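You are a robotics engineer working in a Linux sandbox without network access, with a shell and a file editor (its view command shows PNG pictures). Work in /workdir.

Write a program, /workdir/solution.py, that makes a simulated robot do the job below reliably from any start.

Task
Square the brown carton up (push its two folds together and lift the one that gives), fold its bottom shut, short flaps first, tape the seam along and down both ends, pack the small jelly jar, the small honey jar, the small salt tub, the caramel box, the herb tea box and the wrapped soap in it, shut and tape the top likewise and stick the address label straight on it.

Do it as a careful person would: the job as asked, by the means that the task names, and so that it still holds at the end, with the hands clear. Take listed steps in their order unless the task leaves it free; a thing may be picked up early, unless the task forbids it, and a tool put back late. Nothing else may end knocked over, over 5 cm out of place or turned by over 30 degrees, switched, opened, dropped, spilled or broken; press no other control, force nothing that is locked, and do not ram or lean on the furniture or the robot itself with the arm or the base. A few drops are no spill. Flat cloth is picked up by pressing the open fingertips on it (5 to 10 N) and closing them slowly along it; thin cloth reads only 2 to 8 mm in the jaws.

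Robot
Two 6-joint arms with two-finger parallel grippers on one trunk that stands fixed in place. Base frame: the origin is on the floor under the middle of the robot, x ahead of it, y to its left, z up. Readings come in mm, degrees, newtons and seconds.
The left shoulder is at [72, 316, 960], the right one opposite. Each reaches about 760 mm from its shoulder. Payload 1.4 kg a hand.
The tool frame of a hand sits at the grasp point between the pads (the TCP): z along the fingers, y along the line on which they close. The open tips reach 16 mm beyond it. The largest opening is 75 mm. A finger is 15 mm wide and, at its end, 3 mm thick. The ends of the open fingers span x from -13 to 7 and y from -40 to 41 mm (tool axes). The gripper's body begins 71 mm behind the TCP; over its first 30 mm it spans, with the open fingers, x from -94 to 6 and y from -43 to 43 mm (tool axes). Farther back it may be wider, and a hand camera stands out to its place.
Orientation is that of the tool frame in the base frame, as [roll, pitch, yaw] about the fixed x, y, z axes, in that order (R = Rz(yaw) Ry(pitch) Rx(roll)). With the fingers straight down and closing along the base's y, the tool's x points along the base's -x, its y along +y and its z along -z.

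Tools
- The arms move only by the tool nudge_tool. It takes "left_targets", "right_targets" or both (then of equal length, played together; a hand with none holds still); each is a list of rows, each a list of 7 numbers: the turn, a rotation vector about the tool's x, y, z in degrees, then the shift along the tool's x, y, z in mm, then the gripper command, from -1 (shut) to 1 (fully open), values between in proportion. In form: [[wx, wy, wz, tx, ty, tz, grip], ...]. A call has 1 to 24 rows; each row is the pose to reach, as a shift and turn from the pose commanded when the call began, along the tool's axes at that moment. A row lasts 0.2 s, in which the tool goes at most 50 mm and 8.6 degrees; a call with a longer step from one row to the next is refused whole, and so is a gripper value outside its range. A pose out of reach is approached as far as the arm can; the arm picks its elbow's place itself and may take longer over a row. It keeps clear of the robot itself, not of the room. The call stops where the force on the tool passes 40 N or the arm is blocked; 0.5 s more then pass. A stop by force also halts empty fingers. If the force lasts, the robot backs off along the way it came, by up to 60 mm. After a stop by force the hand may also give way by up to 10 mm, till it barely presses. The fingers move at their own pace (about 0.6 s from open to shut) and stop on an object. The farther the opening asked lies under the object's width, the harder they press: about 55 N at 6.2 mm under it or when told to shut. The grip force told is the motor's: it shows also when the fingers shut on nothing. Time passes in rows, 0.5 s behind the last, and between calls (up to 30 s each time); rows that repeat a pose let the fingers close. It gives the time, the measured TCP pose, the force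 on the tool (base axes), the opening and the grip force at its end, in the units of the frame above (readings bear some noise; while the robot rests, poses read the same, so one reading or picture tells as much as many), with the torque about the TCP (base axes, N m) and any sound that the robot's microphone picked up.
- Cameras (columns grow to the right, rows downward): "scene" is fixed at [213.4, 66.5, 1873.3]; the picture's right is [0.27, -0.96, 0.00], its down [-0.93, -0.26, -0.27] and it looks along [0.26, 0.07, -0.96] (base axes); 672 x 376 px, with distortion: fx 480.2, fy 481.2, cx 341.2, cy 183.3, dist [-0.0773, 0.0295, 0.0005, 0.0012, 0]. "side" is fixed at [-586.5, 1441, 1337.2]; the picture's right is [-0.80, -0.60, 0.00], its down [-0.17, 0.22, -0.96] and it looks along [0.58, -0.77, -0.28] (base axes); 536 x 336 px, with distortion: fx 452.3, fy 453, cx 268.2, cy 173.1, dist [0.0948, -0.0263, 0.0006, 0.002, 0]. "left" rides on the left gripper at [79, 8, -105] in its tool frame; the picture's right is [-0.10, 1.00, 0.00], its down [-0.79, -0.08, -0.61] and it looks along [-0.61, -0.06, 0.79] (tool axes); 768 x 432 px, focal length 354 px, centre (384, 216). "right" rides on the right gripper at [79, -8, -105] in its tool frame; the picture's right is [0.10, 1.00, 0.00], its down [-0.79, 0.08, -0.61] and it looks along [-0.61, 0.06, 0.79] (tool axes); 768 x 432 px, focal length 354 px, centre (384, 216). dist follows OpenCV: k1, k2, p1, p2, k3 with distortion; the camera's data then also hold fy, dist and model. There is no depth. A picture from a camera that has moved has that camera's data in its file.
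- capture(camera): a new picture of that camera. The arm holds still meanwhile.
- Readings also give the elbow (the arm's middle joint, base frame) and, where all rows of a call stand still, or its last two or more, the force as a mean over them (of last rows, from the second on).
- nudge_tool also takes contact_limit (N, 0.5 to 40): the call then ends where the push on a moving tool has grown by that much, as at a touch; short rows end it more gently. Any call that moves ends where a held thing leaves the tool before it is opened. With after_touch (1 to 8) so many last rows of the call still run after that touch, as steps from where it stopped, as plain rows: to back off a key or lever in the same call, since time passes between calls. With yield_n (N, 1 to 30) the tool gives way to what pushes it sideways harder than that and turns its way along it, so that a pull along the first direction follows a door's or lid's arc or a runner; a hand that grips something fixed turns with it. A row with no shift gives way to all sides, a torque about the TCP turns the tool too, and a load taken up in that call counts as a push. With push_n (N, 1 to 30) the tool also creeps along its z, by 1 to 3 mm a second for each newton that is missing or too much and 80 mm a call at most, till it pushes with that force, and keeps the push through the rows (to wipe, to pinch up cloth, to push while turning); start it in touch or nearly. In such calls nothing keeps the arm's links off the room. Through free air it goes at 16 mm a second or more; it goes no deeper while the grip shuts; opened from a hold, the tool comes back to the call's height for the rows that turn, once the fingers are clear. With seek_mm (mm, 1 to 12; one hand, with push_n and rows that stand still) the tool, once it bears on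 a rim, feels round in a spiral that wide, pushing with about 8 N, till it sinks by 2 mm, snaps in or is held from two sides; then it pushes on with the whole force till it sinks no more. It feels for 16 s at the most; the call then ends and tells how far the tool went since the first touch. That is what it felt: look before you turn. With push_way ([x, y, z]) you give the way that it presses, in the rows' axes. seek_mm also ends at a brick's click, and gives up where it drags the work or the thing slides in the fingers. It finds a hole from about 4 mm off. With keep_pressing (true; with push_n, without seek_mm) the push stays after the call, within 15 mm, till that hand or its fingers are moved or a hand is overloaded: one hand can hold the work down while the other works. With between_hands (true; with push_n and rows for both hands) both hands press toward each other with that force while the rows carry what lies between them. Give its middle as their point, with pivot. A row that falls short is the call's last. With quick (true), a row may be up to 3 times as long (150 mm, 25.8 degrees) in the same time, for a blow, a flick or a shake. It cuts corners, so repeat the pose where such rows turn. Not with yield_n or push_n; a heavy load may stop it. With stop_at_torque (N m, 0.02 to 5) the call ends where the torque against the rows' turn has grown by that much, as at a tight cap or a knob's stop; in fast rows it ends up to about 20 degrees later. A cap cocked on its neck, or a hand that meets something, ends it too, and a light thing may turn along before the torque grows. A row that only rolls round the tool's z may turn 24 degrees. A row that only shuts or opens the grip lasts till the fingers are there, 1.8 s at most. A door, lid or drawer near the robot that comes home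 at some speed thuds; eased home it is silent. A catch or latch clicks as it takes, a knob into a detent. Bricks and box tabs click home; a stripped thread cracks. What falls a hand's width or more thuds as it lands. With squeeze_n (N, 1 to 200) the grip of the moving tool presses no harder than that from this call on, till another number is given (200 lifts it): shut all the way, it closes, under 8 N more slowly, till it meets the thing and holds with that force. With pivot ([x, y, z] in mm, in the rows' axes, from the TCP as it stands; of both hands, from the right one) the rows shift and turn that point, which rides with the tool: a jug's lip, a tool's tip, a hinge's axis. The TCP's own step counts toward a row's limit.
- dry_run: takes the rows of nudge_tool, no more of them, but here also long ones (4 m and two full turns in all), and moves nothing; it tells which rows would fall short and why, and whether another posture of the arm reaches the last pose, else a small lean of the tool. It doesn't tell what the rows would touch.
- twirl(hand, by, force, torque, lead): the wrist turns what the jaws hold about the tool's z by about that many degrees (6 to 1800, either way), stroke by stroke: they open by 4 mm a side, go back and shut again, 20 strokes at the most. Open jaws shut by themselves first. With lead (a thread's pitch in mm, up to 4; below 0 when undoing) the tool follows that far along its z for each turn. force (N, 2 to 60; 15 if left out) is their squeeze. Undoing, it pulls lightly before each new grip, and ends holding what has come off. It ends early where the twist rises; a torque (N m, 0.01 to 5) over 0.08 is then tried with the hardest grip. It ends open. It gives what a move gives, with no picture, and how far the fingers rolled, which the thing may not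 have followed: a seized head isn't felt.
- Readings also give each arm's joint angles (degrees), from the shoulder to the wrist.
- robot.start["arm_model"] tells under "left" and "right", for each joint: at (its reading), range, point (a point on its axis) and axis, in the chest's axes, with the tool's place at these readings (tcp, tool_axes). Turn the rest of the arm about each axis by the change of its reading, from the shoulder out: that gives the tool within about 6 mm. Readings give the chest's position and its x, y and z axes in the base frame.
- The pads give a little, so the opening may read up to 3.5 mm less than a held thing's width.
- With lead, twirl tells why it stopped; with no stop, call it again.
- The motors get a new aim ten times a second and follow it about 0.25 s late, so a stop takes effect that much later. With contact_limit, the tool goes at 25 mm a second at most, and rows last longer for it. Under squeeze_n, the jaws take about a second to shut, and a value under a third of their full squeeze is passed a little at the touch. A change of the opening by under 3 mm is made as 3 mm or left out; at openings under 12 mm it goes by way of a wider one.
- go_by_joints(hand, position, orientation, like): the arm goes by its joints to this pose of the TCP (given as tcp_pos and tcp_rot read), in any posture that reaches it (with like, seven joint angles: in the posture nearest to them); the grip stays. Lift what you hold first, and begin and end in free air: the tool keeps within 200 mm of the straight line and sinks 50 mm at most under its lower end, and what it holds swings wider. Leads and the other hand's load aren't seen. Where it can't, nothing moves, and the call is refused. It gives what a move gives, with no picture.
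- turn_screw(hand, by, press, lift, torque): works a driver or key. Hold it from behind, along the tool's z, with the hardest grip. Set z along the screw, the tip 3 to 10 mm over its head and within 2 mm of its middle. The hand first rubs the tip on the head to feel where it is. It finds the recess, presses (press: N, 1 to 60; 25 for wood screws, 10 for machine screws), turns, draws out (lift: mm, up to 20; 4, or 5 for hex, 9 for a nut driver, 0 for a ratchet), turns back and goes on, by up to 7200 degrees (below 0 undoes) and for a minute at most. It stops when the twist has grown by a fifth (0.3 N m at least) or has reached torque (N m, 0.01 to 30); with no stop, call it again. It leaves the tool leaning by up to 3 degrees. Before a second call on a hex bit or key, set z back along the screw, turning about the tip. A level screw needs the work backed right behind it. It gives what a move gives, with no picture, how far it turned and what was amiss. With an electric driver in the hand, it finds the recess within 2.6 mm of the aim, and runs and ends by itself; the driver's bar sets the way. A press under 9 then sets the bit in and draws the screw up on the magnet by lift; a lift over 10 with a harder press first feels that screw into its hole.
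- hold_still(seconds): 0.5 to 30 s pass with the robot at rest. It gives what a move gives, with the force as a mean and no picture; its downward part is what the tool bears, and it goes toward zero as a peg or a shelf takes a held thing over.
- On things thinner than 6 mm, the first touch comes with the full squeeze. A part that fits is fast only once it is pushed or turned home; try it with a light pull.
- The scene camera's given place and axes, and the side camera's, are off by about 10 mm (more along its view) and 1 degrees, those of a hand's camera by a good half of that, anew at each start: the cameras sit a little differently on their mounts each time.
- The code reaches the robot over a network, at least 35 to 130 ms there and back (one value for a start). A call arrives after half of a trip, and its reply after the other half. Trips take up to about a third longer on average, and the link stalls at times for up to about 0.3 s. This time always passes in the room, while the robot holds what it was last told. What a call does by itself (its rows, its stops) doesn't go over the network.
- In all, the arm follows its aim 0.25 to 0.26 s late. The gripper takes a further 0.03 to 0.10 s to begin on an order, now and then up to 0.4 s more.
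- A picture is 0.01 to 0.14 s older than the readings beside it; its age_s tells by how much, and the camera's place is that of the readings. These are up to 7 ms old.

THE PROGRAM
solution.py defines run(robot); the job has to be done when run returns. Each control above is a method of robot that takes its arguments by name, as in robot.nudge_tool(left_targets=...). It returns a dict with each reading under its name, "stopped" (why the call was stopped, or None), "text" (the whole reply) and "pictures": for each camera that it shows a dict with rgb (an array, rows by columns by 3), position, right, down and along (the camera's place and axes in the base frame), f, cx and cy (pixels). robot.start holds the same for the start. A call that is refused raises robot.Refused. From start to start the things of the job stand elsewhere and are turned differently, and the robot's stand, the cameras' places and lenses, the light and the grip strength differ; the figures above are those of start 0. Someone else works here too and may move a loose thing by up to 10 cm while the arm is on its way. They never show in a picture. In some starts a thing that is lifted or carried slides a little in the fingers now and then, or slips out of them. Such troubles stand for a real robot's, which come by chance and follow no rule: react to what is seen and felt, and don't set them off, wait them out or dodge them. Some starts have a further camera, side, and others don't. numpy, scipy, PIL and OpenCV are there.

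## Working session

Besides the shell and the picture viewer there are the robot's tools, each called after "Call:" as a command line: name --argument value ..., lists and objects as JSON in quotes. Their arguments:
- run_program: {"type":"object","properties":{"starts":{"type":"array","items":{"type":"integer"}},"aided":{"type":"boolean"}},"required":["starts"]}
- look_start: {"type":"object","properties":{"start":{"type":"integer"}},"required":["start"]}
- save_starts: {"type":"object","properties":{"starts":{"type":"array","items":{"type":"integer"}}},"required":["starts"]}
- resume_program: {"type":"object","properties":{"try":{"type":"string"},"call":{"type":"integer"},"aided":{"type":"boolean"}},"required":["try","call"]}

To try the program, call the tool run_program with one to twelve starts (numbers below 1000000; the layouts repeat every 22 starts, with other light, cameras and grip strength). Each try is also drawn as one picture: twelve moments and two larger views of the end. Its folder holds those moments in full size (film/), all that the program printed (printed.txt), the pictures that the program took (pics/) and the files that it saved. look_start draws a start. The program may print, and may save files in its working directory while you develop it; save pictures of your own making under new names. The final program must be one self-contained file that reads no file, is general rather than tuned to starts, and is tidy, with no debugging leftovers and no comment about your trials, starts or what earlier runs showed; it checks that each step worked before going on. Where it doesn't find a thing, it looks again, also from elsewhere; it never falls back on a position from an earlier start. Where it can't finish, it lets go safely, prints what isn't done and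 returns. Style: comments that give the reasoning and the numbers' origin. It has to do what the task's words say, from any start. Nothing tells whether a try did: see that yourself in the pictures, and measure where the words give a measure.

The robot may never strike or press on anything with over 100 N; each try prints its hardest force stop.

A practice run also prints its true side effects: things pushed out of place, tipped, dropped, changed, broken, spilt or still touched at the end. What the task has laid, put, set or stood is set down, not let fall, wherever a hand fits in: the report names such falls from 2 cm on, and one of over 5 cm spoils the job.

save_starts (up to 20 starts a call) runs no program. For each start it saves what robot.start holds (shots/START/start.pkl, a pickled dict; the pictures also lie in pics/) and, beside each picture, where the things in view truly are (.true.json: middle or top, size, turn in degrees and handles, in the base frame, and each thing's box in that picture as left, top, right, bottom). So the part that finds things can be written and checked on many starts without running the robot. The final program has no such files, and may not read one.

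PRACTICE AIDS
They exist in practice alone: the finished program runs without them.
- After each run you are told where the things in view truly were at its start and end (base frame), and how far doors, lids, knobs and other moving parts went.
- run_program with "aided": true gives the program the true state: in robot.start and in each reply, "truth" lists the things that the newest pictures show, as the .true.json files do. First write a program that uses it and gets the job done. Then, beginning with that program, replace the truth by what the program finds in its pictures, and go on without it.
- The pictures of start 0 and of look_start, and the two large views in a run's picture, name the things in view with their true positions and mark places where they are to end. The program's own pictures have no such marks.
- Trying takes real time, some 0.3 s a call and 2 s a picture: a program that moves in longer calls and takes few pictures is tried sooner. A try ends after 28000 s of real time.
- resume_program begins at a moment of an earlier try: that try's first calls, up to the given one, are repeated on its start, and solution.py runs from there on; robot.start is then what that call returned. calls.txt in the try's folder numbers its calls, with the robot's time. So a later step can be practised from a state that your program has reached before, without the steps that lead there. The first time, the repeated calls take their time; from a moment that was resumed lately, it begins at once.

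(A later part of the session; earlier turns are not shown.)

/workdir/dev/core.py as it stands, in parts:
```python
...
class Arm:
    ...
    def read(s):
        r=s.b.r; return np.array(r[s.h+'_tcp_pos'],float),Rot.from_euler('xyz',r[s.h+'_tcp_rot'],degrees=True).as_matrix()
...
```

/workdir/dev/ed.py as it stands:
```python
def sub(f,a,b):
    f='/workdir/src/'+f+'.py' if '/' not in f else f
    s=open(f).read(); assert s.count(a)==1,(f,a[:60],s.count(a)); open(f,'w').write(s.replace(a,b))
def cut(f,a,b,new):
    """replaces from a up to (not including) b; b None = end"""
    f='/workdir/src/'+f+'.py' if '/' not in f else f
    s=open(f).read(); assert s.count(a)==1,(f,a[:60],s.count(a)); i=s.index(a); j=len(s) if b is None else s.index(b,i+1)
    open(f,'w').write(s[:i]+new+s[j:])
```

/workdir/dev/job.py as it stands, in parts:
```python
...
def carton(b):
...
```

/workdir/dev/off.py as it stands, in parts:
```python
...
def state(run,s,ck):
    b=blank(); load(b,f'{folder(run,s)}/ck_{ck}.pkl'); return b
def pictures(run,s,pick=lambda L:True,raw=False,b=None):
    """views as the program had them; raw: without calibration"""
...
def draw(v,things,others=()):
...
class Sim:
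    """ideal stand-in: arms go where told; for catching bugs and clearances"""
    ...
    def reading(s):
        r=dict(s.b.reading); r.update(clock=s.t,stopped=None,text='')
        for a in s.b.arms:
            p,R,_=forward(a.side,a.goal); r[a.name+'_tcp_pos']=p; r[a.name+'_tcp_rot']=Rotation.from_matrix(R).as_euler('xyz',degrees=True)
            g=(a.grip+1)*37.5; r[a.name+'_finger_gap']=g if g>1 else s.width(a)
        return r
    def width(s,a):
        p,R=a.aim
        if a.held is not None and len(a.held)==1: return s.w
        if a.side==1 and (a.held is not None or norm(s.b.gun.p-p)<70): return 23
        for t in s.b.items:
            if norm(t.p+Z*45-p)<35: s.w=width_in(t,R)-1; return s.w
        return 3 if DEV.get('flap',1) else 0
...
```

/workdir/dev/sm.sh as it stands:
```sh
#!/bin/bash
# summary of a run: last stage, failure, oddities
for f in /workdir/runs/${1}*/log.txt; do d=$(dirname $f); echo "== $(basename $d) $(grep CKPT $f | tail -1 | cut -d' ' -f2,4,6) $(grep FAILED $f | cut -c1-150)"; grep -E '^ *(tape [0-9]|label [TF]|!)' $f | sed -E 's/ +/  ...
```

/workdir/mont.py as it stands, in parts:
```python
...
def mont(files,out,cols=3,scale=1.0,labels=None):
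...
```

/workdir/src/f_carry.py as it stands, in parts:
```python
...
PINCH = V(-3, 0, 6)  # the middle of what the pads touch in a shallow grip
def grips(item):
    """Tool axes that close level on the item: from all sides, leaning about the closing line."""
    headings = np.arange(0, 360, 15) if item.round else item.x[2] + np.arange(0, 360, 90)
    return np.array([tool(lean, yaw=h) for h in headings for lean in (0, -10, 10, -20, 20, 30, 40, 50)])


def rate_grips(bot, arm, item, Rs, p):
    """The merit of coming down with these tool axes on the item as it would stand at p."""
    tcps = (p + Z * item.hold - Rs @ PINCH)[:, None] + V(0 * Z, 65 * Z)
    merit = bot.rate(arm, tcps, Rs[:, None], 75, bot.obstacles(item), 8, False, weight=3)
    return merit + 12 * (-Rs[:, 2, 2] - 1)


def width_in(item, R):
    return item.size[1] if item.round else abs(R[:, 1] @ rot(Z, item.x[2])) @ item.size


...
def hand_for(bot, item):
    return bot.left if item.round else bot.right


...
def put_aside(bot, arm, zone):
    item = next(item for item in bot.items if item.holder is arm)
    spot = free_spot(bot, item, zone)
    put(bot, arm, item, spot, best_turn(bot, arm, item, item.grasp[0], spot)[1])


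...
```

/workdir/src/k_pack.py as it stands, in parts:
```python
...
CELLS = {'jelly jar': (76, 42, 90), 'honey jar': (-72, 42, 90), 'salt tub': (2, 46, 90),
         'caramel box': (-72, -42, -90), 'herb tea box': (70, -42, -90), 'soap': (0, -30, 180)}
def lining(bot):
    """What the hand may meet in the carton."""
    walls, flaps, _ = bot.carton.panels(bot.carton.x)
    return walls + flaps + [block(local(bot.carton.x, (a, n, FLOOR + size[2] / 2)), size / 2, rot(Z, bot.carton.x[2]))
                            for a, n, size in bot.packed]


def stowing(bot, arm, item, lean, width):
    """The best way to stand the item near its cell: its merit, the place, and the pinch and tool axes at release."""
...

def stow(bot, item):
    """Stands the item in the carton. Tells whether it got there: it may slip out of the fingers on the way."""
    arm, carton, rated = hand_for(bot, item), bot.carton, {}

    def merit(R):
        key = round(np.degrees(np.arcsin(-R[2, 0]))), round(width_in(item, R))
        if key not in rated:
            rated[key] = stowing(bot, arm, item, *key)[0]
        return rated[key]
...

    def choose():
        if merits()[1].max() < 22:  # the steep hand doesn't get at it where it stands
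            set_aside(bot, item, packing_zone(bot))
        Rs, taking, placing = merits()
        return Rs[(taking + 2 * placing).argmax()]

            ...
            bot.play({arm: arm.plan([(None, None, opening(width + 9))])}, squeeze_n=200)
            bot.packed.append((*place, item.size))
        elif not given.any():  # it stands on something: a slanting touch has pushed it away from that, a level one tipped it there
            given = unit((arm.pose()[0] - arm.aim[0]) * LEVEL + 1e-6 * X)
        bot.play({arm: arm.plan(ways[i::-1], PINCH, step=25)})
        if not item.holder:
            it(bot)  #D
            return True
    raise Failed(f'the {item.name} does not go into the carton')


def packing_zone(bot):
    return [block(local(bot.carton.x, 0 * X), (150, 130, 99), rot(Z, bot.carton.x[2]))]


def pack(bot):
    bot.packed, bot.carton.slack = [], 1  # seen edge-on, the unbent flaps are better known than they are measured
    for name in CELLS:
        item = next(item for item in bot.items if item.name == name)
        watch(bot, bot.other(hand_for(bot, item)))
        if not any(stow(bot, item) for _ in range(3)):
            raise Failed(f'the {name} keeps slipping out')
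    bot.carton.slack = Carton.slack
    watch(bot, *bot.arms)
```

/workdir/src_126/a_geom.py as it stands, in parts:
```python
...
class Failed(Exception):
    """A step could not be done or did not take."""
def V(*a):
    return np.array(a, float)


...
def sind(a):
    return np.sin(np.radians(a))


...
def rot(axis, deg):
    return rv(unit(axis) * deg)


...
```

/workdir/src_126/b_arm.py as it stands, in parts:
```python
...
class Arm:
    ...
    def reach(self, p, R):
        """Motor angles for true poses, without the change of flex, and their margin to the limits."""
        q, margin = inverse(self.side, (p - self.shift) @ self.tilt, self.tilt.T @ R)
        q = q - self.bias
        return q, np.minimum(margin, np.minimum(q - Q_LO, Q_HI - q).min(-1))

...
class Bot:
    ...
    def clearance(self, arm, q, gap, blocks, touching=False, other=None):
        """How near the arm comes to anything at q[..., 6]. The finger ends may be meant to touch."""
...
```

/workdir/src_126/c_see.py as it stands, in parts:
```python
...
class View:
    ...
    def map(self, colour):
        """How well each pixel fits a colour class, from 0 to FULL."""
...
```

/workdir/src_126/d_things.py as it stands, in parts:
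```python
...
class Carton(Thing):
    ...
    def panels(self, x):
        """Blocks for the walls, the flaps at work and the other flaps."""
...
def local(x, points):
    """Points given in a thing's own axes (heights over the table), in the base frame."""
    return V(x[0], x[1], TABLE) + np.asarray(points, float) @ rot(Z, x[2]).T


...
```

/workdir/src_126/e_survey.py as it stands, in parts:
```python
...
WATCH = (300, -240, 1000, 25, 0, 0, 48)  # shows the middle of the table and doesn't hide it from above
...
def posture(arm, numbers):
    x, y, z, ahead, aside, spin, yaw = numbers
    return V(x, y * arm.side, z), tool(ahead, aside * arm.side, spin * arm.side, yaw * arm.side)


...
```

```bash
cd /workdir && grep -nE "first|blocked" runs/127*/log.txt; dev/sm.sh 127; awk '/CKPT pack/,0' runs/127_start168/log.txt | cut -c1-250 | grep -E "ITEMS|saw|short|FAIL" ; awk '/CKPT pack/,0' runs/127_start168/log.txt | cut -c1-170 | tail -75 | head -50
```

```text
runs/127_start169/log.txt:308:   ! Failed: the tape gun was blocked
== 127_start138 end 911 1190 
 ! 319 heard: snap
 tape 27 25 25 25 24 24 24 23 23 23 23 23 14 29 29 29 31 30 31
 ! 762 heard: snap, rip
 ! 765 heard: snap, rip
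 ! 818 heard: snap, rip
 ! 819 heard: snap
== 127_start160 end 832 1045 
 ! 318 heard: snap
 tape 24 25 24 24 24 24 23 22 22 21 20 19 19 26 27 26 30 30 29
 ! 683 heard: snap, rip
 ! 686 heard: snap, rip
 ! 739 heard: rip, snap, rip
 ! 740 heard: snap
== 127_start167 end 811 1022 
 ! 329 heard: snap
 tape 22 22 23 23 23 23 22 21 22 22 20 12 12 23 23 23 25 24 26
 ! 676 heard: snap, rip
 ! 679 heard: snap, rip
 ! 732 heard: rip, snap, rip
 ! 733 heard: snap
== 127_start168 pack 448 608 FAILED pack the soap does not go into the carton
 ! 368 heard: snap
 tape 27 25 24 25 24 24 24 23 23 23 23 22 23 21 22 22 30 30 28
 ! Failed: the soap does not go into the carton
== 127_start169 end 945 1240 
 ! 319 right hand : row 2 (row 2: the arm would meet the other arm; short by 6.0 mm and 1.0 degrees)
 ! Failed: the tape gun was blocked
 ! 325 heard: snap
 tape 0 30 29 29 26 25 27 26 25 25 21 21 21 25 25 24 0 1 1
 ! 434 heard: snap
 tape 26 26 25 25 24 24 25 24 24 24 24 23 20 25 25 24 28 28 30
== 127_start6 end 812 1029 
 ! 316 heard: snap
 tape 27 24 25 25 24 23 23 23 22 22 22 23 10 23 24 22 30 28 28
 ! 663 heard: snap, rip
 ! 664 heard: snap, rip
 ! 719 heard: rip, snap, rip
 ! 720 heard: snap
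    saw jelly jar [344. 362.  -7.] moved 5 sup 0.75/57 cpu 0.0 err [ 0.9 -1.8  0. ] 
    saw carton [441.  10. -30.  90.   3.   2.   2.  -1.] moved 4 sup 0.75/228 cpu 0.2 err None  c [400, -61, 772] yaw 147.0 tilt 90; cin [442, 4, 728] yaw 147.0 tilt None; lb=90 bt=1 ft=0 lt=1 rt=1 bw=93 lw=87
   short 0 gap 51.2
      ITEMS cin [442.0, 4.0, 728.0] jelly[76 38 30] t0
    saw honey jar [339. 464.  -8.] moved 1 sup 0.93/78 cpu 0.0 err [ 2.1 -2.   0. ] 
    saw carton [444.  12. -33.  91.   1.   1.   2.   1.] moved 3 sup 0.64/210 cpu 0.2 err None  c [400, -61, 772] yaw 147.0 tilt 90; cin [442, 4, 728] yaw 147.0 tilt None; bb=90 rb=90 bt=1 ft=0 lt=1 rt=1 bw=93 rw=87
   short 1 gap 50.8
      ITEMS cin [442.0, 7.0, 728.0] jelly[76 40 30] t0 honey[-67  44  30] t0
    saw salt tub [394. 700.  -2.] moved 3 sup 0.90/57 cpu 0.0 err [-1.2 -1.6  0. ] 
    saw carton [442.  14. -32.  91.   3.   1.   1.  -0.] moved 2 sup 0.76/256 cpu 0.2 err None  c [399, -56, 772] yaw 146.0 tilt 90; cin [442, 7, 728] yaw 146.0 tilt None; bt=-1 ft=0 lt=1 rt=1 bw=93 lw=87 rw=87
   short 2 gap 50.4
      ITEMS cin [442.0, 7.0, 728.0] jelly[76 39 30] t0 salt [-4 41 26] t0 honey[-67  45  30] t0
    saw caramel box [ 451. -349.   66.] moved 4 sup 0.93/77 cpu 0.0 err [-1.2 -0.6 -0.5] 
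    saw carton [441.   8. -34.  91.   4.   3.   1.   2.] moved 6 sup 0.80/297 cpu 0.2 err None  c [399, -56, 772] yaw 146.0 tilt 90; cin [442, 7, 728] yaw 146.0 tilt None; rb=90 bt=-1 ft=0 lt=1 rt=1 bw=93 rw=87
   short 2 gap 39.2
      ITEMS cin [442.0, 7.0, 728.0] jelly[75 41 30] t0 salt [-5 41 26] t0 caram[-71 -40  29] t0 honey[-68  44  30] t0
    saw herb tea box [ 346. -360.   44.] moved 2 sup 0.96/86 cpu 0.0 err [-1.   0.6  0.1] 
    saw carton [440.   5. -34.  91.   4.   2.   0.   2.] moved 2 sup 0.80/294 cpu 0.2 err None  c [399, -56, 772] yaw 146.0 tilt 90; cin [442, 7, 728] yaw 146.0 tilt None; lb=90 bt=-1 ft=0 lt=1 rt=1 bw=93 lw=87
   short 3 gap 48.4
      ITEMS cin [442.0, 7.0, 728.0] herb [ 66 -40  31] t0 jelly[75 41 30] t0 salt [-5 41 26] t0 caram[-70 -41  29] t0 honey[-68  43  30] t0
    saw soap [ 408. -408.   83.] moved 3 sup 0.97/76 cpu 0.0 err [ 0.1 -0.9  0.6] 
    saw carton [441.   6. -34.  91.   2.   1.   1.   2.] moved 2 sup 0.75/277 cpu 0.2 err None  c [399, -56, 772] yaw 146.0 tilt 90; cin [442, 7, 728] yaw 146.0 tilt None; bt=-1 ft=0 lt=1 rt=1 bw=93 lw=87 rw=87
   short 38 gap 41.6
    saw carton [440.   7. -35.  91.   2.   1.  -0.   2.] moved 1 sup 0.77/285 cpu 0.2 err None  c [399, -56, 772] yaw 146.0 tilt 90; cin [442, 7, 728] yaw 146.0 tilt None; bt=-1 ft=0 lt=1 rt=-1 bw=93 lw=87 rw=87
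   short 42 gap 41.6
    saw carton [439.   8. -34.  92.   2.   1.  -0.   1.] moved 1 sup 0.73/269 cpu 0.2 err None  c [399, -56, 772] yaw 146.0 tilt 90; cin [442, 7, 728] yaw 146.0 tilt None; bt=-1 ft=0 lt=1 rt=-1 bw=93 lw=87 rw=87
   short 40 gap 41.6
    saw carton [440.   7. -34.  92.   3.   1.   0.   2.] moved 2 sup 0.77/278 cpu 0.2 err None  c [399, -56, 772] yaw 146.0 tilt 90; cin [442, 7, 728] yaw 146.0 tilt None; bt=-1 ft=0 lt=1 rt=-0 bw=93 lw=87 rw=87
   short 40 gap 41.6
    saw carton [439.   8. -34.  92.   2.   1.   0.   1.] moved 1 sup 0.79/286 cpu 0.2 err None  c [399, -56, 772] yaw 146.0 tilt 90; cin [442, 7, 728] yaw 146.0 tilt None; bt=-1 ft=0 lt=1 rt=-1 bw=93 lw=87 rw=87
   short 41 gap 41.6
    saw carton [441.   6. -34.  92.   3.   1.   0.   2.] moved 2 sup 0.79/294 cpu 0.2 err None  c [399, -56, 772] yaw 146.0 tilt 90; cin [442, 7, 728] yaw 146.0 tilt None; bt=-1 ft=0 lt=1 rt=-1 bw=93 lw=87 rw=87
   short 37 gap 41.6
FAILED pack the soap does not go into the carton
#580 t783 stow<<genexpr> | r [414  16 854] e[-4  0  0] f[ 0.3 -0.5 -1.9] g42
#581 t784 stow<<genexpr> | r [416  10 835] e[-2  0  4] f[ 0.2 -0.5 -2.2] g42
#582 t785 stow<<genexpr> | r [415   2 812] e[-2 -1  3] f[-0.2 -0.5 -1.4] g42
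#583 t786 stow<<genexpr> | r [414  -3 784] e[-3  0 -2] f[ 0.  -0.   0.9] g42
#584 t787 stow<<genexpr> | r [411   2 785] e[-7 12 21] f[ 4.6 -1.8 -6.8] g42
   short 38 gap 41.6
#585 t790 stow<<genexpr> | r [420  19 941] e[ 0  2 -2] f[0.4 0.5 1. ] g42
#586 t791 go<hover | r [420  10 938] e[-1  0 -5] f[ 0.5 -0.   0.5] g42
    saw carton [440.   7. -35.  91.   2.   1.  -0.   2.] moved 1 sup 0.77/285 cpu 0.2 err None  c [399, -56, 772] yaw 146.0 tilt 90; cin [442, 7, 728] yaw 146.0 tilt None
#590 t792 stow<<genexpr> | r [415  24 945] e[0 0 3] f[-0.1 -0.1  0.5] g42
#591 t793 stow<<genexpr> | r [414  22 920] e[-1 -2  0] f[ 0.  -0.3 -1. ] g42
#592 t794 stow<<genexpr> | r [412  23 899] e[-2 -1  1] f[ 0.3 -0.3 -1.3] g42
#593 t795 stow<<genexpr> | r [413  24 877] e[-1  0  1] f[ 0.9 -0.1 -2.5] g42
#594 t796 stow<<genexpr> | r [412  24 855] e[-2  0  1] f[ 0.3 -0.4 -1.6] g42
#595 t797 stow<<genexpr> | r [412  18 834] e[-1  0  3] f[ 0.2 -0.4 -2.1] g42
#596 t798 stow<<genexpr> | r [410  10 811] e[-2  0  3] f[ 0.1 -0.3 -1.9] g42
#597 t799 stow<<genexpr> | r [413   8 798] e[ 0  4 12] f[ 0.9  0.1 -3.9] g42
#598 t800 stow<<genexpr> | r [415   4 789] e[ 3  7 24] f[ 3.  -0.9 -6.6] g42
   short 42 gap 41.6
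#599 t803 stow<<genexpr> | r [414  24 939] e[-2  0 -3] f[-0.3  0.1  1.6] g42
#600 t804 go<hover | r [418   9 939] e[-1 -1 -4] f[ 0.8  0.2 -0.3] g42
    saw carton [439.   8. -34.  92.   2.   1.  -0.   1.] moved 1 sup 0.73/269 cpu 0.2 err None  c [399, -56, 772] yaw 146.0 tilt 90; cin [442, 7, 728] yaw 146.0 tilt None
#604 t806 stow<<genexpr> | r [422   2 938] e[-1 -2 -4] f[0.2 0.1 0. ] g42
#605 t807 stow<<genexpr> | r [421   5 923] e[-1  0  3] f[ 0.7 -0.2 -1.9] g42
#606 t808 stow<<genexpr> | r [419   4 897] e[-2  0  0] f[ 0.3 -0.3 -1.8] g42
#607 t809 stow<<genexpr> | r [420   5 876] e[-1  0  1] f[ 0.  -0.4 -1.2] g42
#608 t810 stow<<genexpr> | r [420   5 855] e[-1  0  1] f[ 0.9 -0.2 -3. ] g42
#609 t811 stow<<genexpr> | r [419   4 832] e[-1  0  1] f[-0.  -0.4 -1.3] g42
#610 t812 stow<<genexpr> | r [418  -3 808] e[-2 -1 -1] f[ 0.4 -0.1 -2.1] g42
#611 t813 stow<<genexpr> | r [415  -7 786] e[-4  2 -1] f[ 0.5 -0.5 -1.6] g42
#612 t814 stow<<genexpr> | r [411   0 786] e[-8 15 22] f[ 4.8 -2.4 -7.9] g42
   short 40 gap 41.6
#613 t817 stow<<genexpr> | r [421   5 938] e[-2  1 -4] f[0.  0.3 1.5] g42
#614 t818 go<hover | r [417  12 945] e[-3  1  3] f[ 0.3 -0.3 -0. ] g42
    saw carton [440.   7. -34.  92.   3.   1.   0.   2.] moved 2 sup 0.77/278 cpu 0.2 err None  c [399, -56, 772] yaw 146.0 tilt 90; cin [442, 7, 728] yaw 146.0 tilt None
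#618 t819 stow<<genexpr> | r [412  30 943] e[-2  1  1] f[-0.  -0.3  0.5] g42
#619 t820 stow<<genexpr> | r [412  29 922] e[ 0 -1  2] f[ 0.5 -0.1 -1.6] g42
#620 t821 stow<<genexpr> | r [411  29 900] e[-1  0  2] f[ 0.2 -0.4 -1.7] g42
#621 t822 stow<<genexpr> | r [410  28 876] e[-2 -1  1] f[ 0.8 -0.1 -2.6] g42
#622 t823 stow<<genexpr> | r [409  28 855] e[-2 -1  2] f[ 0.2 -0.3 -1.6] g42
#623 t824 stow<<genexpr> | r [409  22 832] e[-1 -1  1] f[ 0.2 -0.1 -1.7] g42
#624 t825 stow<<genexpr> | r [408  15 812] e[-2 -1  4] f[-0.1 -0.4 -1.8] g42
#625 t826 stow<<genexpr> | r [411  10 788] e[2 0 1] f[-0.1  0.3 -0.5] g42
#626 t827 stow<<genexpr> | r [412  10 787] e[ 1  8 22] f[ 3.  -0.9 -6.6] g42
   short 40 gap 41.6
#627 t830 stow<<genexpr> | r [413  29 940] e[ 0  0 -3] f[-0.4  0.4  2.1] g42
#628 t831 go<hover | r [421   9 941] e[ 1 -1 -1] f[0.5 0.4 0.2] g42
    saw carton [439.   8. -34.  92.   2.   1.   0.   1.] moved 1 sup 0.79/286 cpu 0.2 err None  c [399, -56, 772] yaw 146.0 tilt 90; cin [442, 7, 728] yaw 146.0 tilt None
#632 t832 stow<<genexpr> | r [426  -3 939] e[ 0 -2 -4] f[-0.1  0.3  0.2] g42
#633 t834 stow<<genexpr> | r [424  -1 921] e[-1  0  1] f[ 0.5 -0.2 -1.5] g42
```

View /workdir/runs/127_start168/film.png

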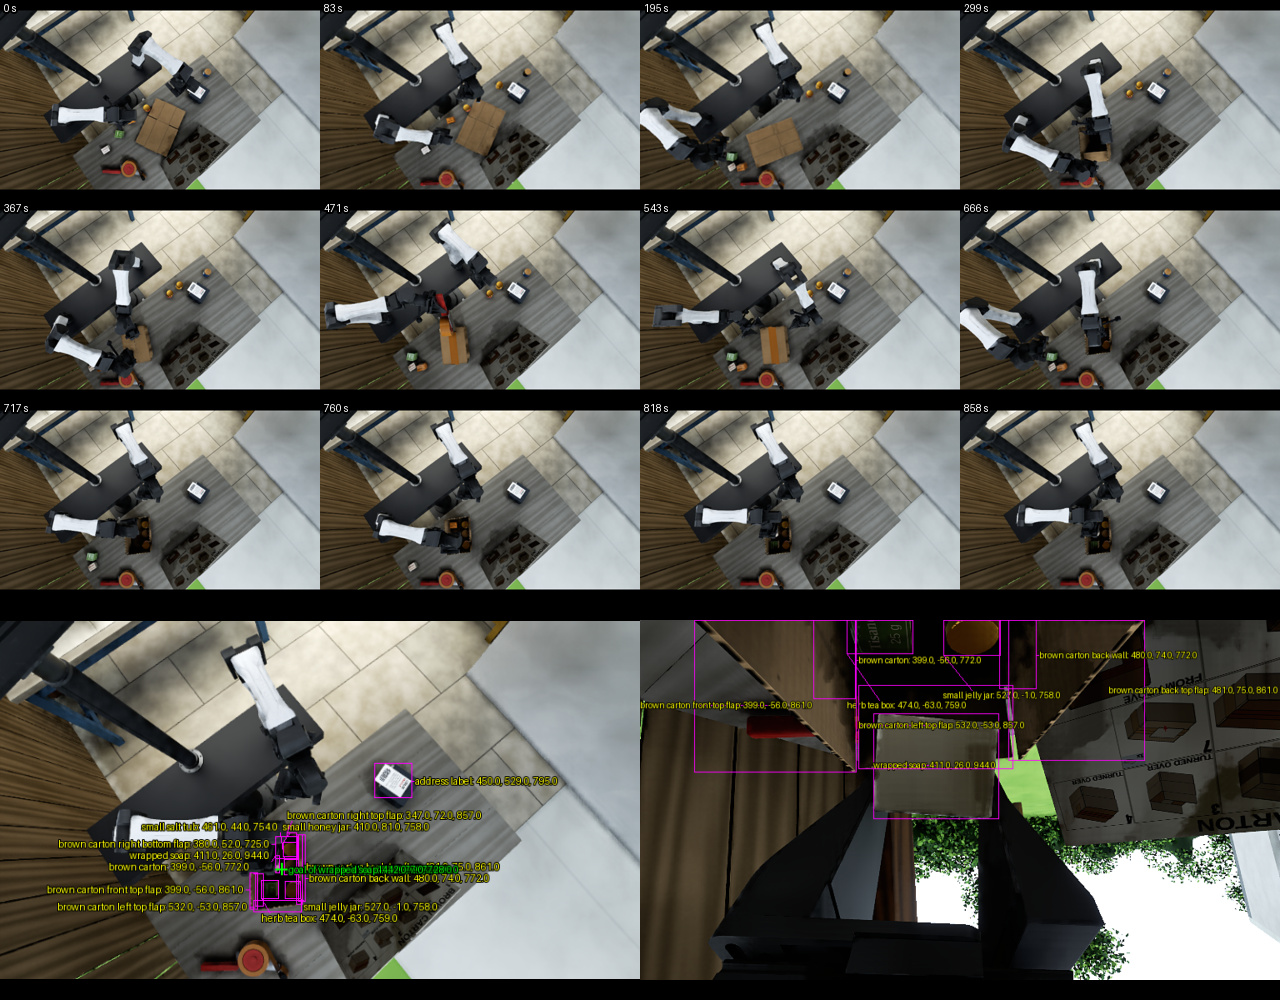

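```bash
cd /workdir && cat > dev/sp.py <<'E'
exec(open('/workdir/dev/off.py').read())
run,s=int(sys.argv[1]),int(sys.argv[2])
b,views,T=pictures(run,s,lambda L:L['stage']=='pack',b=state(run,s,'pack'))
vs=[v for v in views if v.arm is b.right]
for v in vs[-14:]:
    L=v.L; r=L['r']; R=Rotation.from_euler('xyz',r['right_tcp_rot'],degrees=True).as_matrix(); M=rot(Z,-34)
    print(L['n'],V(*r['right_tcp_pos']),'z in carton',(R[:,2]@M).round(2),'x',(R[:,0]@M).round(2),r['right_finger_gap'],V(*r['right_joint angles']).round())
b.carton.x=V(441,6,-34,91,2,1,1,2); b.packed=[]
for a in b.arms: a.aim=posture(a,WATCH); a.goal=a.reach(*a.aim)[0]; a.held=None
b.reading=Sim(b).reading()
I={t.name:t for t in b.items}
for n,p in(('jelly jar',(75,41)),('honey jar',(-68,43)),('salt tub',(-2,44)),('caramel box',(-70,-41)),('herb tea box',(66,-40))): b.packed.append((*p,I[n].size))
for lean in(-20,-10,0,10,20):
  for w in(42,54):
    best,place,pinch,R=stowing(b,b.right,I['soap'],lean,w); q,m=b.right.reach(pinch-R@PINCH,R)
    print(lean,w,round(best),place,(pinch-local(b.carton.x,0*X))@M,'z',(R[:,2]@M).round(2),'x',(R[:,0]@M).round(2),q.round(),m.round(),b.clearance(b.right,q,w+8,lining(b),False,((),())).round(1))
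mont([draw(v,[]) for v in views[-7:-1]],'/workdir/v/a.png',3,0.65)
E
python3 dev/sp.py 127 168; grep -n "^def arm_balls" -B22 -A22 src/a_geom.py; for s in 160 6 138 167 169; do awk '/CKPT pack/,/CKPT slide/' runs/127_start$s/log.txt | grep -B3 short | tail -4 | cut -c1-120; done
```

```text
457 [ 301.7 -243.   999.8] z in carton [ 0.   0.4 -0.9] x [-0.1 -0.9 -0.4] 74.4 [  9. -14.   0. 112.  64.  75. -37.]
480 [ 301.  -243.6  999. ] z in carton [ 0.   0.4 -0.9] x [-0.1 -0.9 -0.4] 74.4 [  9. -14.   0. 113.  64.  75. -37.]
505 [ 300.7 -243.8  998.7] z in carton [ 0.   0.4 -0.9] x [-0.1 -0.9 -0.4] 74.4 [  9. -14.   0. 113.  64.  75. -37.]
522 [ 449.9 -347.2  841. ] z in carton [-0. -0. -1.] x [ 0.2 -1.   0. ] 74.4 [ -1.  37.   0.  88.  57.  90. -70.]
528 [378.1  10.5 988.8] z in carton [-0.   0.3 -0.9] x [ 0.1 -0.9 -0.3] 39.2 [ 44.  34.   0.  58.  71.  84. -18.]
545 [ 345.2 -366.1  843.8] z in carton [-0. -0. -1.] x [-0.2 -1.   0. ] 75.2 [ -6.  20.   0. 114.  48.  90. -52.]
551 [462.5 -54.4 988.5] z in carton [ 0.5  0.2 -0.9] x [ 0.1 -1.  -0.2] 48.4 [ 42.  39.   0.  55.  68. 116. -19.]
568 [ 406.7 -400.4  814.2] z in carton [ 0.1 -0.3 -0.9] x [-0.5  0.8 -0.3] 75.2 [-13.  29.   0. 106.  45. 110.  82.]
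574 [408.2  13.8 952.2] z in carton [ 0.7  0.1 -0.7] x [-0.8  0.1 -0.7] 41.6 [ 51.  36.   0.  66.  67. 131.  83.]
588 [412.8  11.9 949.3] z in carton [ 0.7  0.1 -0.7] x [-0.8  0.1 -0.7] 41.6 [ 51.  37.   0.  66.  67. 131.  82.]
602 [411.2  11.2 950.5] z in carton [ 0.7  0.1 -0.7] x [-0.7  0.1 -0.7] 41.6 [ 51.  37.   0.  66.  68. 131.  83.]
616 [408.2  14.8 956.2] z in carton [ 0.7  0.1 -0.7] x [-0.8  0.1 -0.7] 41.6 [ 52.  36.   0.  65.  68. 131.  84.]
630 [413.6  10.5 952.7] z in carton [ 0.7  0.1 -0.7] x [-0.7  0.1 -0.7] 41.6 [ 51.  37.   0.  65.  68. 131.  82.]
644 [408.9  13.9 955.3] z in carton [ 0.7  0.1 -0.7] x [-0.8  0.1 -0.7] 41.6 [ 51.  36.   0.  66.  68. 131.  83.]
-20 42 -14 [  0. -28.] [  0.  -30.8  47.6] z [-0.3  0.1 -0.9] x [-0.9 -0.   0.3] [26. 66. 57. 64. 69. 57.] 24.0 -16.1
-20 54 -13 [  0. -30.] [  0.  -32.8  48.2] z [-0.3  0.1 -0.9] x [-0.9 -0.   0.3] [26. 65. 58. 64. 69. 56.] 24.0 -15.8
-10 42 19 [  2. -26.] [ -2.8 -25.   38.8] z [-0. -0. -1.] x [-1.  0. -0.] [33. 62. 60. 62. 90. 66.] 26.0 -0.8
-10 54 8 [  0. -28.] [ -4.9 -26.1  38.1] z [-0.  -0.1 -1. ] x [-1.  0. -0.] [34. 64. 57. 65. 91. 67.] 23.0 -6.6
0 42 19 [  0. -26.] [  0.  -25.1  38.2] z [-0. -0. -1.] x [-1.  0.  0.] [33. 62. 59. 62. 90. 66.] 26.0 -0.8
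0 54 9 [  0. -28.] [ -0.9 -26.1  35.5] z [ 0.  -0.1 -1. ] x [-1. -0. -0.] [34. 63. 58. 64. 93. 67.] 24.0 -6.7
10 42 18 [  2. -30.] [  4.8 -28.1  39.9] z [ 0.1 -0.1 -1. ] x [-1.  -0.  -0.1] [34. 62. 59. 63. 95. 67.] 25.0 -1.3
10 54 8 [  0. -28.] [  2.8 -26.1  36.7] z [ 0.1 -0.1 -1. ] x [-1.  -0.  -0.1] [34. 63. 58. 63. 95. 67.] 25.0 -6.6
20 42 11 [ -2. -30.] [ -4.8 -28.1  35.9] z [ 0.4 -0.1 -0.9] x [-0.9 -0.  -0.4] [ 43.  55.  74.  50. 116.  74.] 38.0 -5.6
20 54 9 [ -2. -30.] [ -4.9 -27.1  37.2] z [ 0.4 -0.1 -0.9] x [-0.9 -0.1 -0.4] [ 43.  56.  71.  52. 115.  69.] 36.0 -5.8
189-    for kg, middle, k in ((1.2, (o[1] + o[2]) / 2, 2), (1.0, (o[2] + o[3]) / 2, 3),
190-                          (0.5, (o[3] + o[4]) / 2, 4), (0.8, o[4] + R @ V(10, 0, 60), 6)):
191-        torque[:k] += np.cross(axes[:k], (middle - o[:k]) / 1000) @ (-9.81 * kg * Z)
192-    return torque
193-
194-
195-FINGER_ENDS = [0, 1, 2, 9, 10, 11]  # the balls of hand_balls that are meant to touch things
196-HAND_BALLS = 26
197-
198-
199-def hand_balls(side, gap):
200-    """Balls (x, y, z, radius) that cover the fingers, their flared roots, the body and the camera."""
201-    g, balls = gap / 2, []
202-    for k in (1, -1):
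203-        balls += [(-3, k * (g + 2), 10, 5), (-5, k * (g + 4), -3, 8), (-8, k * (g + 7), -20, 12),
204-                  (-25, k * (g + 8), -35, 13), (-8, k * (g + 12), -47, 15), (-42, k * (g + 12), -54, 15),
205-                  (-76, k * (g + 12), -56, 15), (-14, k * 25, -72, 20), (-74, k * 25, -72, 20)]
206-    balls += [(-44, 0, -100, 32), (-44, 0, -135, 32), (-44, 0, -166, 34),
207-              (82, -8 * side, -108, 20), (-5, 0, -137, 8), (11, 0, -135, 8), (28, 0, -132, 8), (45, 0, -128, 8)]
208-    return np.array(balls, float)
209-
210-
211:def arm_balls(side, q, gap, held=None):
212-    """Middles and radii of balls that cover the hand, the links and what the hand holds."""
213-    p, R, (S, E, P, W, _, x5) = forward(side, q)
214-    own = hand_balls(side, gap) if held is None else np.r_[hand_balls(side, gap), held]
215-    links = [W - 70 * x5, (W + P) / 2 - 30 * x5] + [P + (E - P) * t for t in (0, .2, .4, .6, .8, 1)] \
216-        + [E + (S - E) * t for t in (.2, .4, .6)]
217-    middles = np.concatenate([p[..., None, :] + np.einsum('...ij,kj->...ki', R, own[:, :3]),
218-                              np.stack(links, -2)], -2)
219-    return middles, np.r_[own[:, 3], 40, 38, 38, 36, 36, 36, 42, 52, 42, 36, 36]
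220-
221-
#535 t691 stow<<genexpr> | r [436 -14 789] e[-3 -1 -6] f[ 0.2 -0.1  1.1] g42
#536 t692 stow<<genexpr> | r [433 -22 775] e[ 1 -1  2] f[-0.6  0.1 -2.9] g42
#537 t693 stow<<genexpr> | r [431 -23 755] e[-1 -1  2] f[-0.3 -0.1 -2.5] g42
   short 2 gap 41.8
#525 t689 stow<<genexpr> | r [441  -9 787] e[ 0 -1 -2] f[-0.2  0.3 -0.3] g42
#526 t690 stow<<genexpr> | r [435 -17 766] e[ 1 -1  0] f[-0.4  0.3 -2.7] g42
#527 t691 stow<<genexpr> | r [435 -17 748] e[1 0 1] f[-0.   0.3 -3. ] g42
   short 1 gap 41.9
#538 t737 stow<<genexpr> | r [438  -9 792] e[-1  0  2] f[-0.2 -0.1  0.2] g42
#539 t738 stow<<genexpr> | r [428 -17 764] e[-3 -1 -5] f[ 0.7 -0.   2.5] g42
#540 t739 stow<<genexpr> | r [433 -16 752] e[0 1 3] f[-0.5 -0.1 -1.5] g42
   short 3 gap 41.9
#540 t703 stow<<genexpr> | r [443 -12 792] e[-1 -1  2] f[-0.3  0.  -0.3] g42
#541 t704 stow<<genexpr> | r [442 -19 766] e[-2 -1 -2] f[-0.4 -0.1 -0.2] g42
#542 t705 stow<<genexpr> | r [443 -18 753] e[-1  0  4] f[-0.4  0.1 -2. ] g42
   short 4 gap 41.8
#661 t892 stow<<genexpr> | r [457 -16 796] e[1 1 1] f[-0.4 -0.1  0.2] g42
#662 t893 stow<<genexpr> | r [446 -27 765] e[-2 -2 -7] f[0.4 0.1 2.7] g42
#663 t894 stow<<genexpr> | r [451 -24 756] e[3 2 4] f[ 0.1  0.5 -2.7] g42
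   short 4 gap 41.8
```

View /workdir/v/a.png

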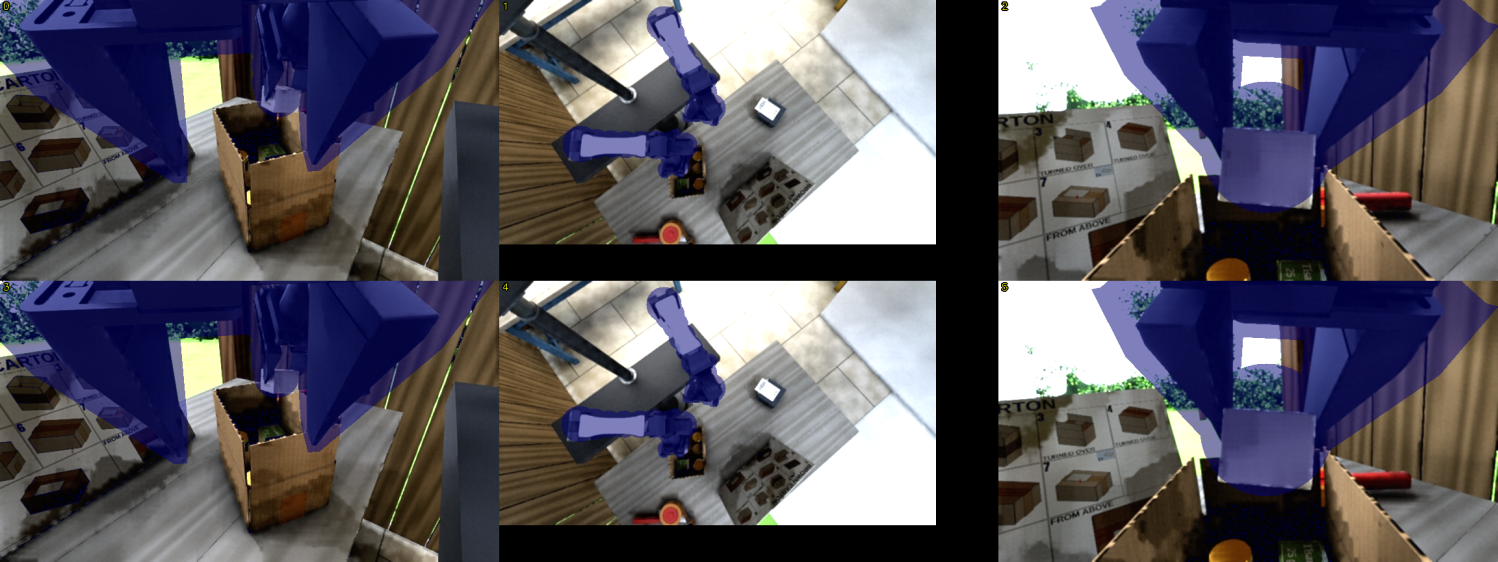

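```bash
cd /workdir && cat > dev/sp2.py <<'E'
exec(open('/workdir/dev/off.py').read())
b=state(127,168,'pack')
for a in b.arms: a.aim=posture(a,WATCH); a.goal=a.reach(*a.aim)[0]; a.held=None
b.reading=Sim(b).reading(); I={t.name:t for t in b.items}
def depth(arm,pinch,R):
    """how far the camera's bracket lies under a flap's edge where it crosses that flap"""
    pts=np.linspace((-5,0,-137),(82,-8*arm.side,-120),60)@R.T+pinch-R@PINCH; d=-99
    for f in b.carton.panels(b.carton.x)[1]:
        u=(pts-f[0])@f[2]; m=(abs(u[:,2])<4)&(abs(u[:,0])<f[1][0])
        if m.any(): d=max(d,(f[1][1]-u[m,1]+8).max())
    return round(d)
for cx in((441,6,-34),(470,-20,-32)):
  b.carton.x=V(*cx,91,2,1,1,2); b.packed=[]
  for n in CELLS:
    t=I[n]; arm=hand_for(b,t)
    for w in sorted({*t.size[:2]}):
        o=[]
        for lean in(-20,-10,0,10,20):
            best,place,pinch,R=stowing(b,arm,t,lean,w); o.append(f'{lean}:m{best:.0f} d{depth(arm,pinch,R)}')
            if lean==0: p0=place
        print(n,w,' | '.join(o))
    b.packed.append((*p0,t.size))
E
python3 dev/sp2.py
```

```text
jelly jar 52.0 -20:m37 d-7 | -10:m36 d-7 | 0:m36 d-7 | 10:m35 d-7 | 20:m35 d-7
honey jar 52.0 -20:m36 d-7 | -10:m33 d-5 | 0:m35 d-6 | 10:m36 d-6 | 20:m35 d-7
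salt tub 50.0 -20:m31 d-11 | -10:m33 d-17 | 0:m33 d-8 | 10:m34 d-5 | 20:m31 d-6
caramel box 40.0 -20:m34 d-5 | -10:m36 d-5 | 0:m36 d-5 | 10:m35 d-6 | 20:m35 d-5
caramel box 52.0 -20:m32 d-13 | -10:m35 d-6 | 0:m36 d-6 | 10:m35 d-5 | 20:m35 d-5
herb tea box 50.0 -20:m36 d-8 | -10:m37 d-8 | 0:m37 d-7 | 10:m36 d-8 | 20:m36 d-6
soap 42.0 -20:m-14 d-99 | -10:m20 d-99 | 0:m20 d-99 | 10:m18 d-99 | 20:m11 d57
soap 54.0 -20:m-13 d-99 | -10:m10 d-99 | 0:m11 d-99 | 10:m11 d-99 | 20:m10 d56
jelly jar 52.0 -20:m37 d-9 | -10:m36 d-7 | 0:m36 d-7 | 10:m35 d-7 | 20:m35 d-7
honey jar 52.0 -20:m33 d-8 | -10:m34 d-5 | 0:m32 d-6 | 10:m34 d-7 | 20:m33 d-4
salt tub 50.0 -20:m26 d-20 | -10:m24 d-18 | 0:m22 d-6 | 10:m25 d-3 | 20:m28 d-7
caramel box 40.0 -20:m34 d-5 | -10:m36 d-5 | 0:m36 d-5 | 10:m35 d-6 | 20:m35 d-5
caramel box 52.0 -20:m32 d-11 | -10:m35 d-6 | 0:m36 d-6 | 10:m35 d-5 | 20:m35 d-5
herb tea box 50.0 -20:m36 d-8 | -10:m37 d-8 | 0:m37 d-7 | 10:m36 d-8 | 20:m36 d-6
soap 42.0 -20:m-12 d-99 | -10:m20 d-99 | 0:m21 d-99 | 10:m21 d-99 | 20:m11 d57
soap 54.0 -20:m-11 d-99 | -10:m9 d-99 | 0:m11 d-99 | 10:m11 d-99 | 20:m10 d56
```

```bash
cd /workdir && python3 - <<'E'
exec(open('dev/ed.py').read())
cut('k_pack','def stow(bot, item):','    def choose():','''def stow(bot, item, rated):
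    """Stands the item in the carton. Tells whether it got there: it may slip out of the fingers, or not go in as it is held.

    rated keeps the merit of stowing it from each kind of grip, which is a lean and a width.
    """
    arm, carton = hand_for(bot, item), bot.carton
    steepest = 15 if item.size[2] < 50 else 25  # leaning more, the hand with its camera doesn't fit in as a whole

    def kind(R):
        return round(np.degrees(np.arcsin(-R[2, 0]))), round(width_in(item, R))

    def merit(R):
        if kind(R) not in rated:
            rated[kind(R)] = stowing(bot, arm, item, *kind(R))[0]
        return rated[kind(R)]

    def merits():
        Rs = grips(item)
        Rs = Rs[abs(Rs[:, 2, 0]) < sind(steepest)]
        return Rs, rate_grips(bot, arm, item, Rs, item.p), V(*map(merit, Rs))

''')
sub('k_pack','''    steepest = 15 if''','''    most_lean = 15 if''')
sub('k_pack','sind(steepest)','sind(most_lean)')
sub('k_pack','''    raise Failed(f'the {item.name} does not go into the carton')
''','''    rated[kind(item.grasp[0])] = merit(item.grasp[0]) - 30
    put_aside(bot, arm, packing_zone(bot))
    return False
''')
sub('k_pack','''        item = next(item for item in bot.items if item.name == name)
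''','''        item, rated = next(item for item in bot.items if item.name == name), {}
''')
sub('k_pack','''        if not any(stow(bot, item) for _ in range(3)):
            raise Failed(f'the {name} keeps slipping out')
''','''        if not any(stow(bot, item, rated) for _ in range(4)):
            raise Failed(f'the {name} could not be stood in the carton')
''')
E
sed -n '/^def stow(/,$p' src/k_pack.py; grep CKPT runs/127_start168/log.txt runs/127_start160/log.txt | grep pack; awk '/CKPT pack/,/CKPT slide/' runs/127_start160/log.txt | grep -E "saw [^c]|saw cara" | cut -c1-120; sed -n 295,312p runs/127_start169/log.txt | cut -c1-190
```

```text
def stow(bot, item, rated):
    """Stands the item in the carton. Tells whether it got there: it may slip out of the fingers, or not go in as it is held.

    rated keeps the merit of stowing it from each kind of grip, which is a lean and a width.
    """
    arm, carton = hand_for(bot, item), bot.carton
    most_lean = 15 if item.size[2] < 50 else 25  # leaning more, the hand with its camera doesn't fit in as a whole

    def kind(R):
        return round(np.degrees(np.arcsin(-R[2, 0]))), round(width_in(item, R))

    def merit(R):
        if kind(R) not in rated:
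            rated[kind(R)] = stowing(bot, arm, item, *kind(R))[0]
        return rated[kind(R)]

    def merits():
        Rs = grips(item)
        Rs = Rs[abs(Rs[:, 2, 0]) < sind(most_lean)]
        return Rs, rate_grips(bot, arm, item, Rs, item.p), V(*map(merit, Rs))

    def choose():
        if merits()[1].max() < 22:  # the steep hand doesn't get at it where it stands
            set_aside(bot, item, packing_zone(bot))
        Rs, taking, placing = merits()
        return Rs[(taking + 2 * placing).argmax()]

    def way_in():
        R = item.grasp[0]
        width = width_in(item, R)
        _, place, pinch, R = stowing(bot, arm, item, np.degrees(np.arcsin(-R[2, 0])), width)
        return place, way_out(bot, arm, item, pinch, R, width + 8)[::-1]

    take(bot, arm, item, choose, packing_zone(bot))
    width = width_in(item, item.grasp[0])
    given = 0 * X
    # How far the hand may stay behind, since a hard push on a flap's edge would bend it, and how far it goes aside:
    for patience, aside in ((14, 0), (14, 8), (14, -8), (20, 14), (20, -14), (34, 4)):
        carton.x[4:] = 1
        hover(bot, carton, lambda: {arm: (*way_in()[1][0], None, PINCH)}, [bot.other(arm)])
        if arm.gap < width - 8:
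            item.holder = None
            find_lost(bot, arm, item)
            return False
        place, ways = way_in()
        ways = [(p + given * aside, R) for p, R in ways]
        for i, way in enumerate(ways):
            bot.move(arm, *way, point=PINCH, step=16)
            if arm.behind > patience:
                break
        short = arm.at(PINCH)[2] - ways[-1][0][2]
        LOG('   short', round(short), 'gap', arm.gap)  #D
        if short < patience:
            bot.move(arm, arm.aim[0] - Z * 7)  # the planned release is about that high
            arm.load = arm.held = item.holder = None
            bot.play({arm: arm.plan([(None, None, opening(width + 9))])}, squeeze_n=200)
            bot.packed.append((*place, item.size))
        elif not given.any():  # it stands on something: a slanting touch has pushed it away from that, a level one tipped it there
            given = unit((arm.pose()[0] - arm.aim[0]) * LEVEL + 1e-6 * X)
        bot.play({arm: arm.plan(ways[i::-1], PINCH, step=25)})
        if not item.holder:
            it(bot)  #D
            return True
    rated[kind(item.grasp[0])] = merit(item.grasp[0]) - 30
    put_aside(bot, arm, packing_zone(bot))
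    return False


def packing_zone(bot):
    return [block(local(bot.carton.x, 0 * X), (150, 130, 99), rot(Z, bot.carton.x[2]))]


def pack(bot):
    bot.packed, bot.carton.slack = [], 1  # seen edge-on, the unbent flaps are better known than they are measured
    for name in CELLS:
        item, rated = next(item for item in bot.items if item.name == name), {}
        watch(bot, bot.other(hand_for(bot, item)))
        if not any(stow(bot, item, rated) for _ in range(4)):
            raise Failed(f'the {name} could not be stood in the carton')
    bot.carton.slack = Carton.slack
    watch(bot, *bot.arms)
runs/127_start168/log.txt:CKPT pack call 448 t 608
runs/127_start160/log.txt:CKPT pack call 402 t 524
    saw jelly jar [365. 370.   7.] moved 1 sup 0.87/61 cpu 0.0 err [ 2.3 -3.1  0. ] 
    saw honey jar [446. 336.  -5.] moved 1 sup 0.81/68 cpu 0.0 err [ 1.5 -3.9  0. ] 
    saw salt tub [412. 463.  -2.] moved 3 sup 0.97/74 cpu 0.0 err [ 2.2 -3.6  0. ] 
    saw caramel box [ 355. -351.   -9.] moved 1 sup 0.99/78 cpu 0.0 err [-1.  -1.6  0.1] 
    saw herb tea box [ 460. -518.   32.] moved 3 sup 0.72/62 cpu 0.0 err [-1.3 -1.1 -0.2] 
    saw soap [ 390. -440.  -19.] moved 2 sup 1.00/72 cpu 0.0 err [ 0.1 -2.1 -0.2] 
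   r 311 [-105.    3.   15.] e [-6.  3. -2.] p [-1.  0. -1.] L [-416.  163.   75.]
   r 312 [-101.    1.   20.] e [-2.  1. -5.] p [0. 0. 0.] L [-416.  163.   75.]
      roller [-101.    1.   20.] f [-1. -2.  1.] gun ('true', [-105.0, 5.0, 16.0], 91)  [478, -42, 891] yaw -36.0 tilt None; bb=90 fb=90 lb=90 lt=0 b
   r 314 [-144.    3.  -10.] e [-4.  3. -0.] p [0. 0. 0.] L [-416.  163.   75.]
beside 43.70013309377931 26.727591111357327 [489.1 -39.9 899. ] [-0.1 -0.6 -0.8]
#315 t425 go<brace | l [489 -38 937] e[0 2 3] f[ 0.3 -1.9 -1.7] g0
#316 t427 brace<tape | l [485 -41 907] e[-4 -1  8] f[  0.6  -1.9 -21.6] g0
   r 317 [-143.    2.  -10.] e [-3.  2. -1.] p [ 0. -0.  0.] L [-3.  6.  8.]
   r 318 [-135.   -0.  -10.] e [ 2. -0. -0.] p [ 0. -0.  0.] L [-2.  6. 10.]
   ! 319  right hand : row 2 (row 2: the arm would meet the other arm; short by 6.0 mm and 1.0 degrees)
   r 319 [-132.    0.  -11.] e [0. 0. 0.] p [0. 0. 0.] L [-6.  9. -6.]
   r 320 [-159.    3.  -11.] e [-5.  3. -1.] p [0. 0. 0.] L [-4. 10.  3.]
      anchored [ 1.  -0.1  0.2 -1.2 -1.3  1.3] 432
   ! Failed: the tape gun was blocked
#322 t434 lift<seal | l [483 -37 943] e[0 0 0] f[ 0.2 -0.1 -0.7] g0
#323 t437 go<rest | l [244 329 975] e[-1 -1  1] f[-0.2  0.7 -2.1] g0
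      anchored [-0.8 -0.5  0.2  1.  -0.2 -0.1] 438
   ! 325  heard: snap
```

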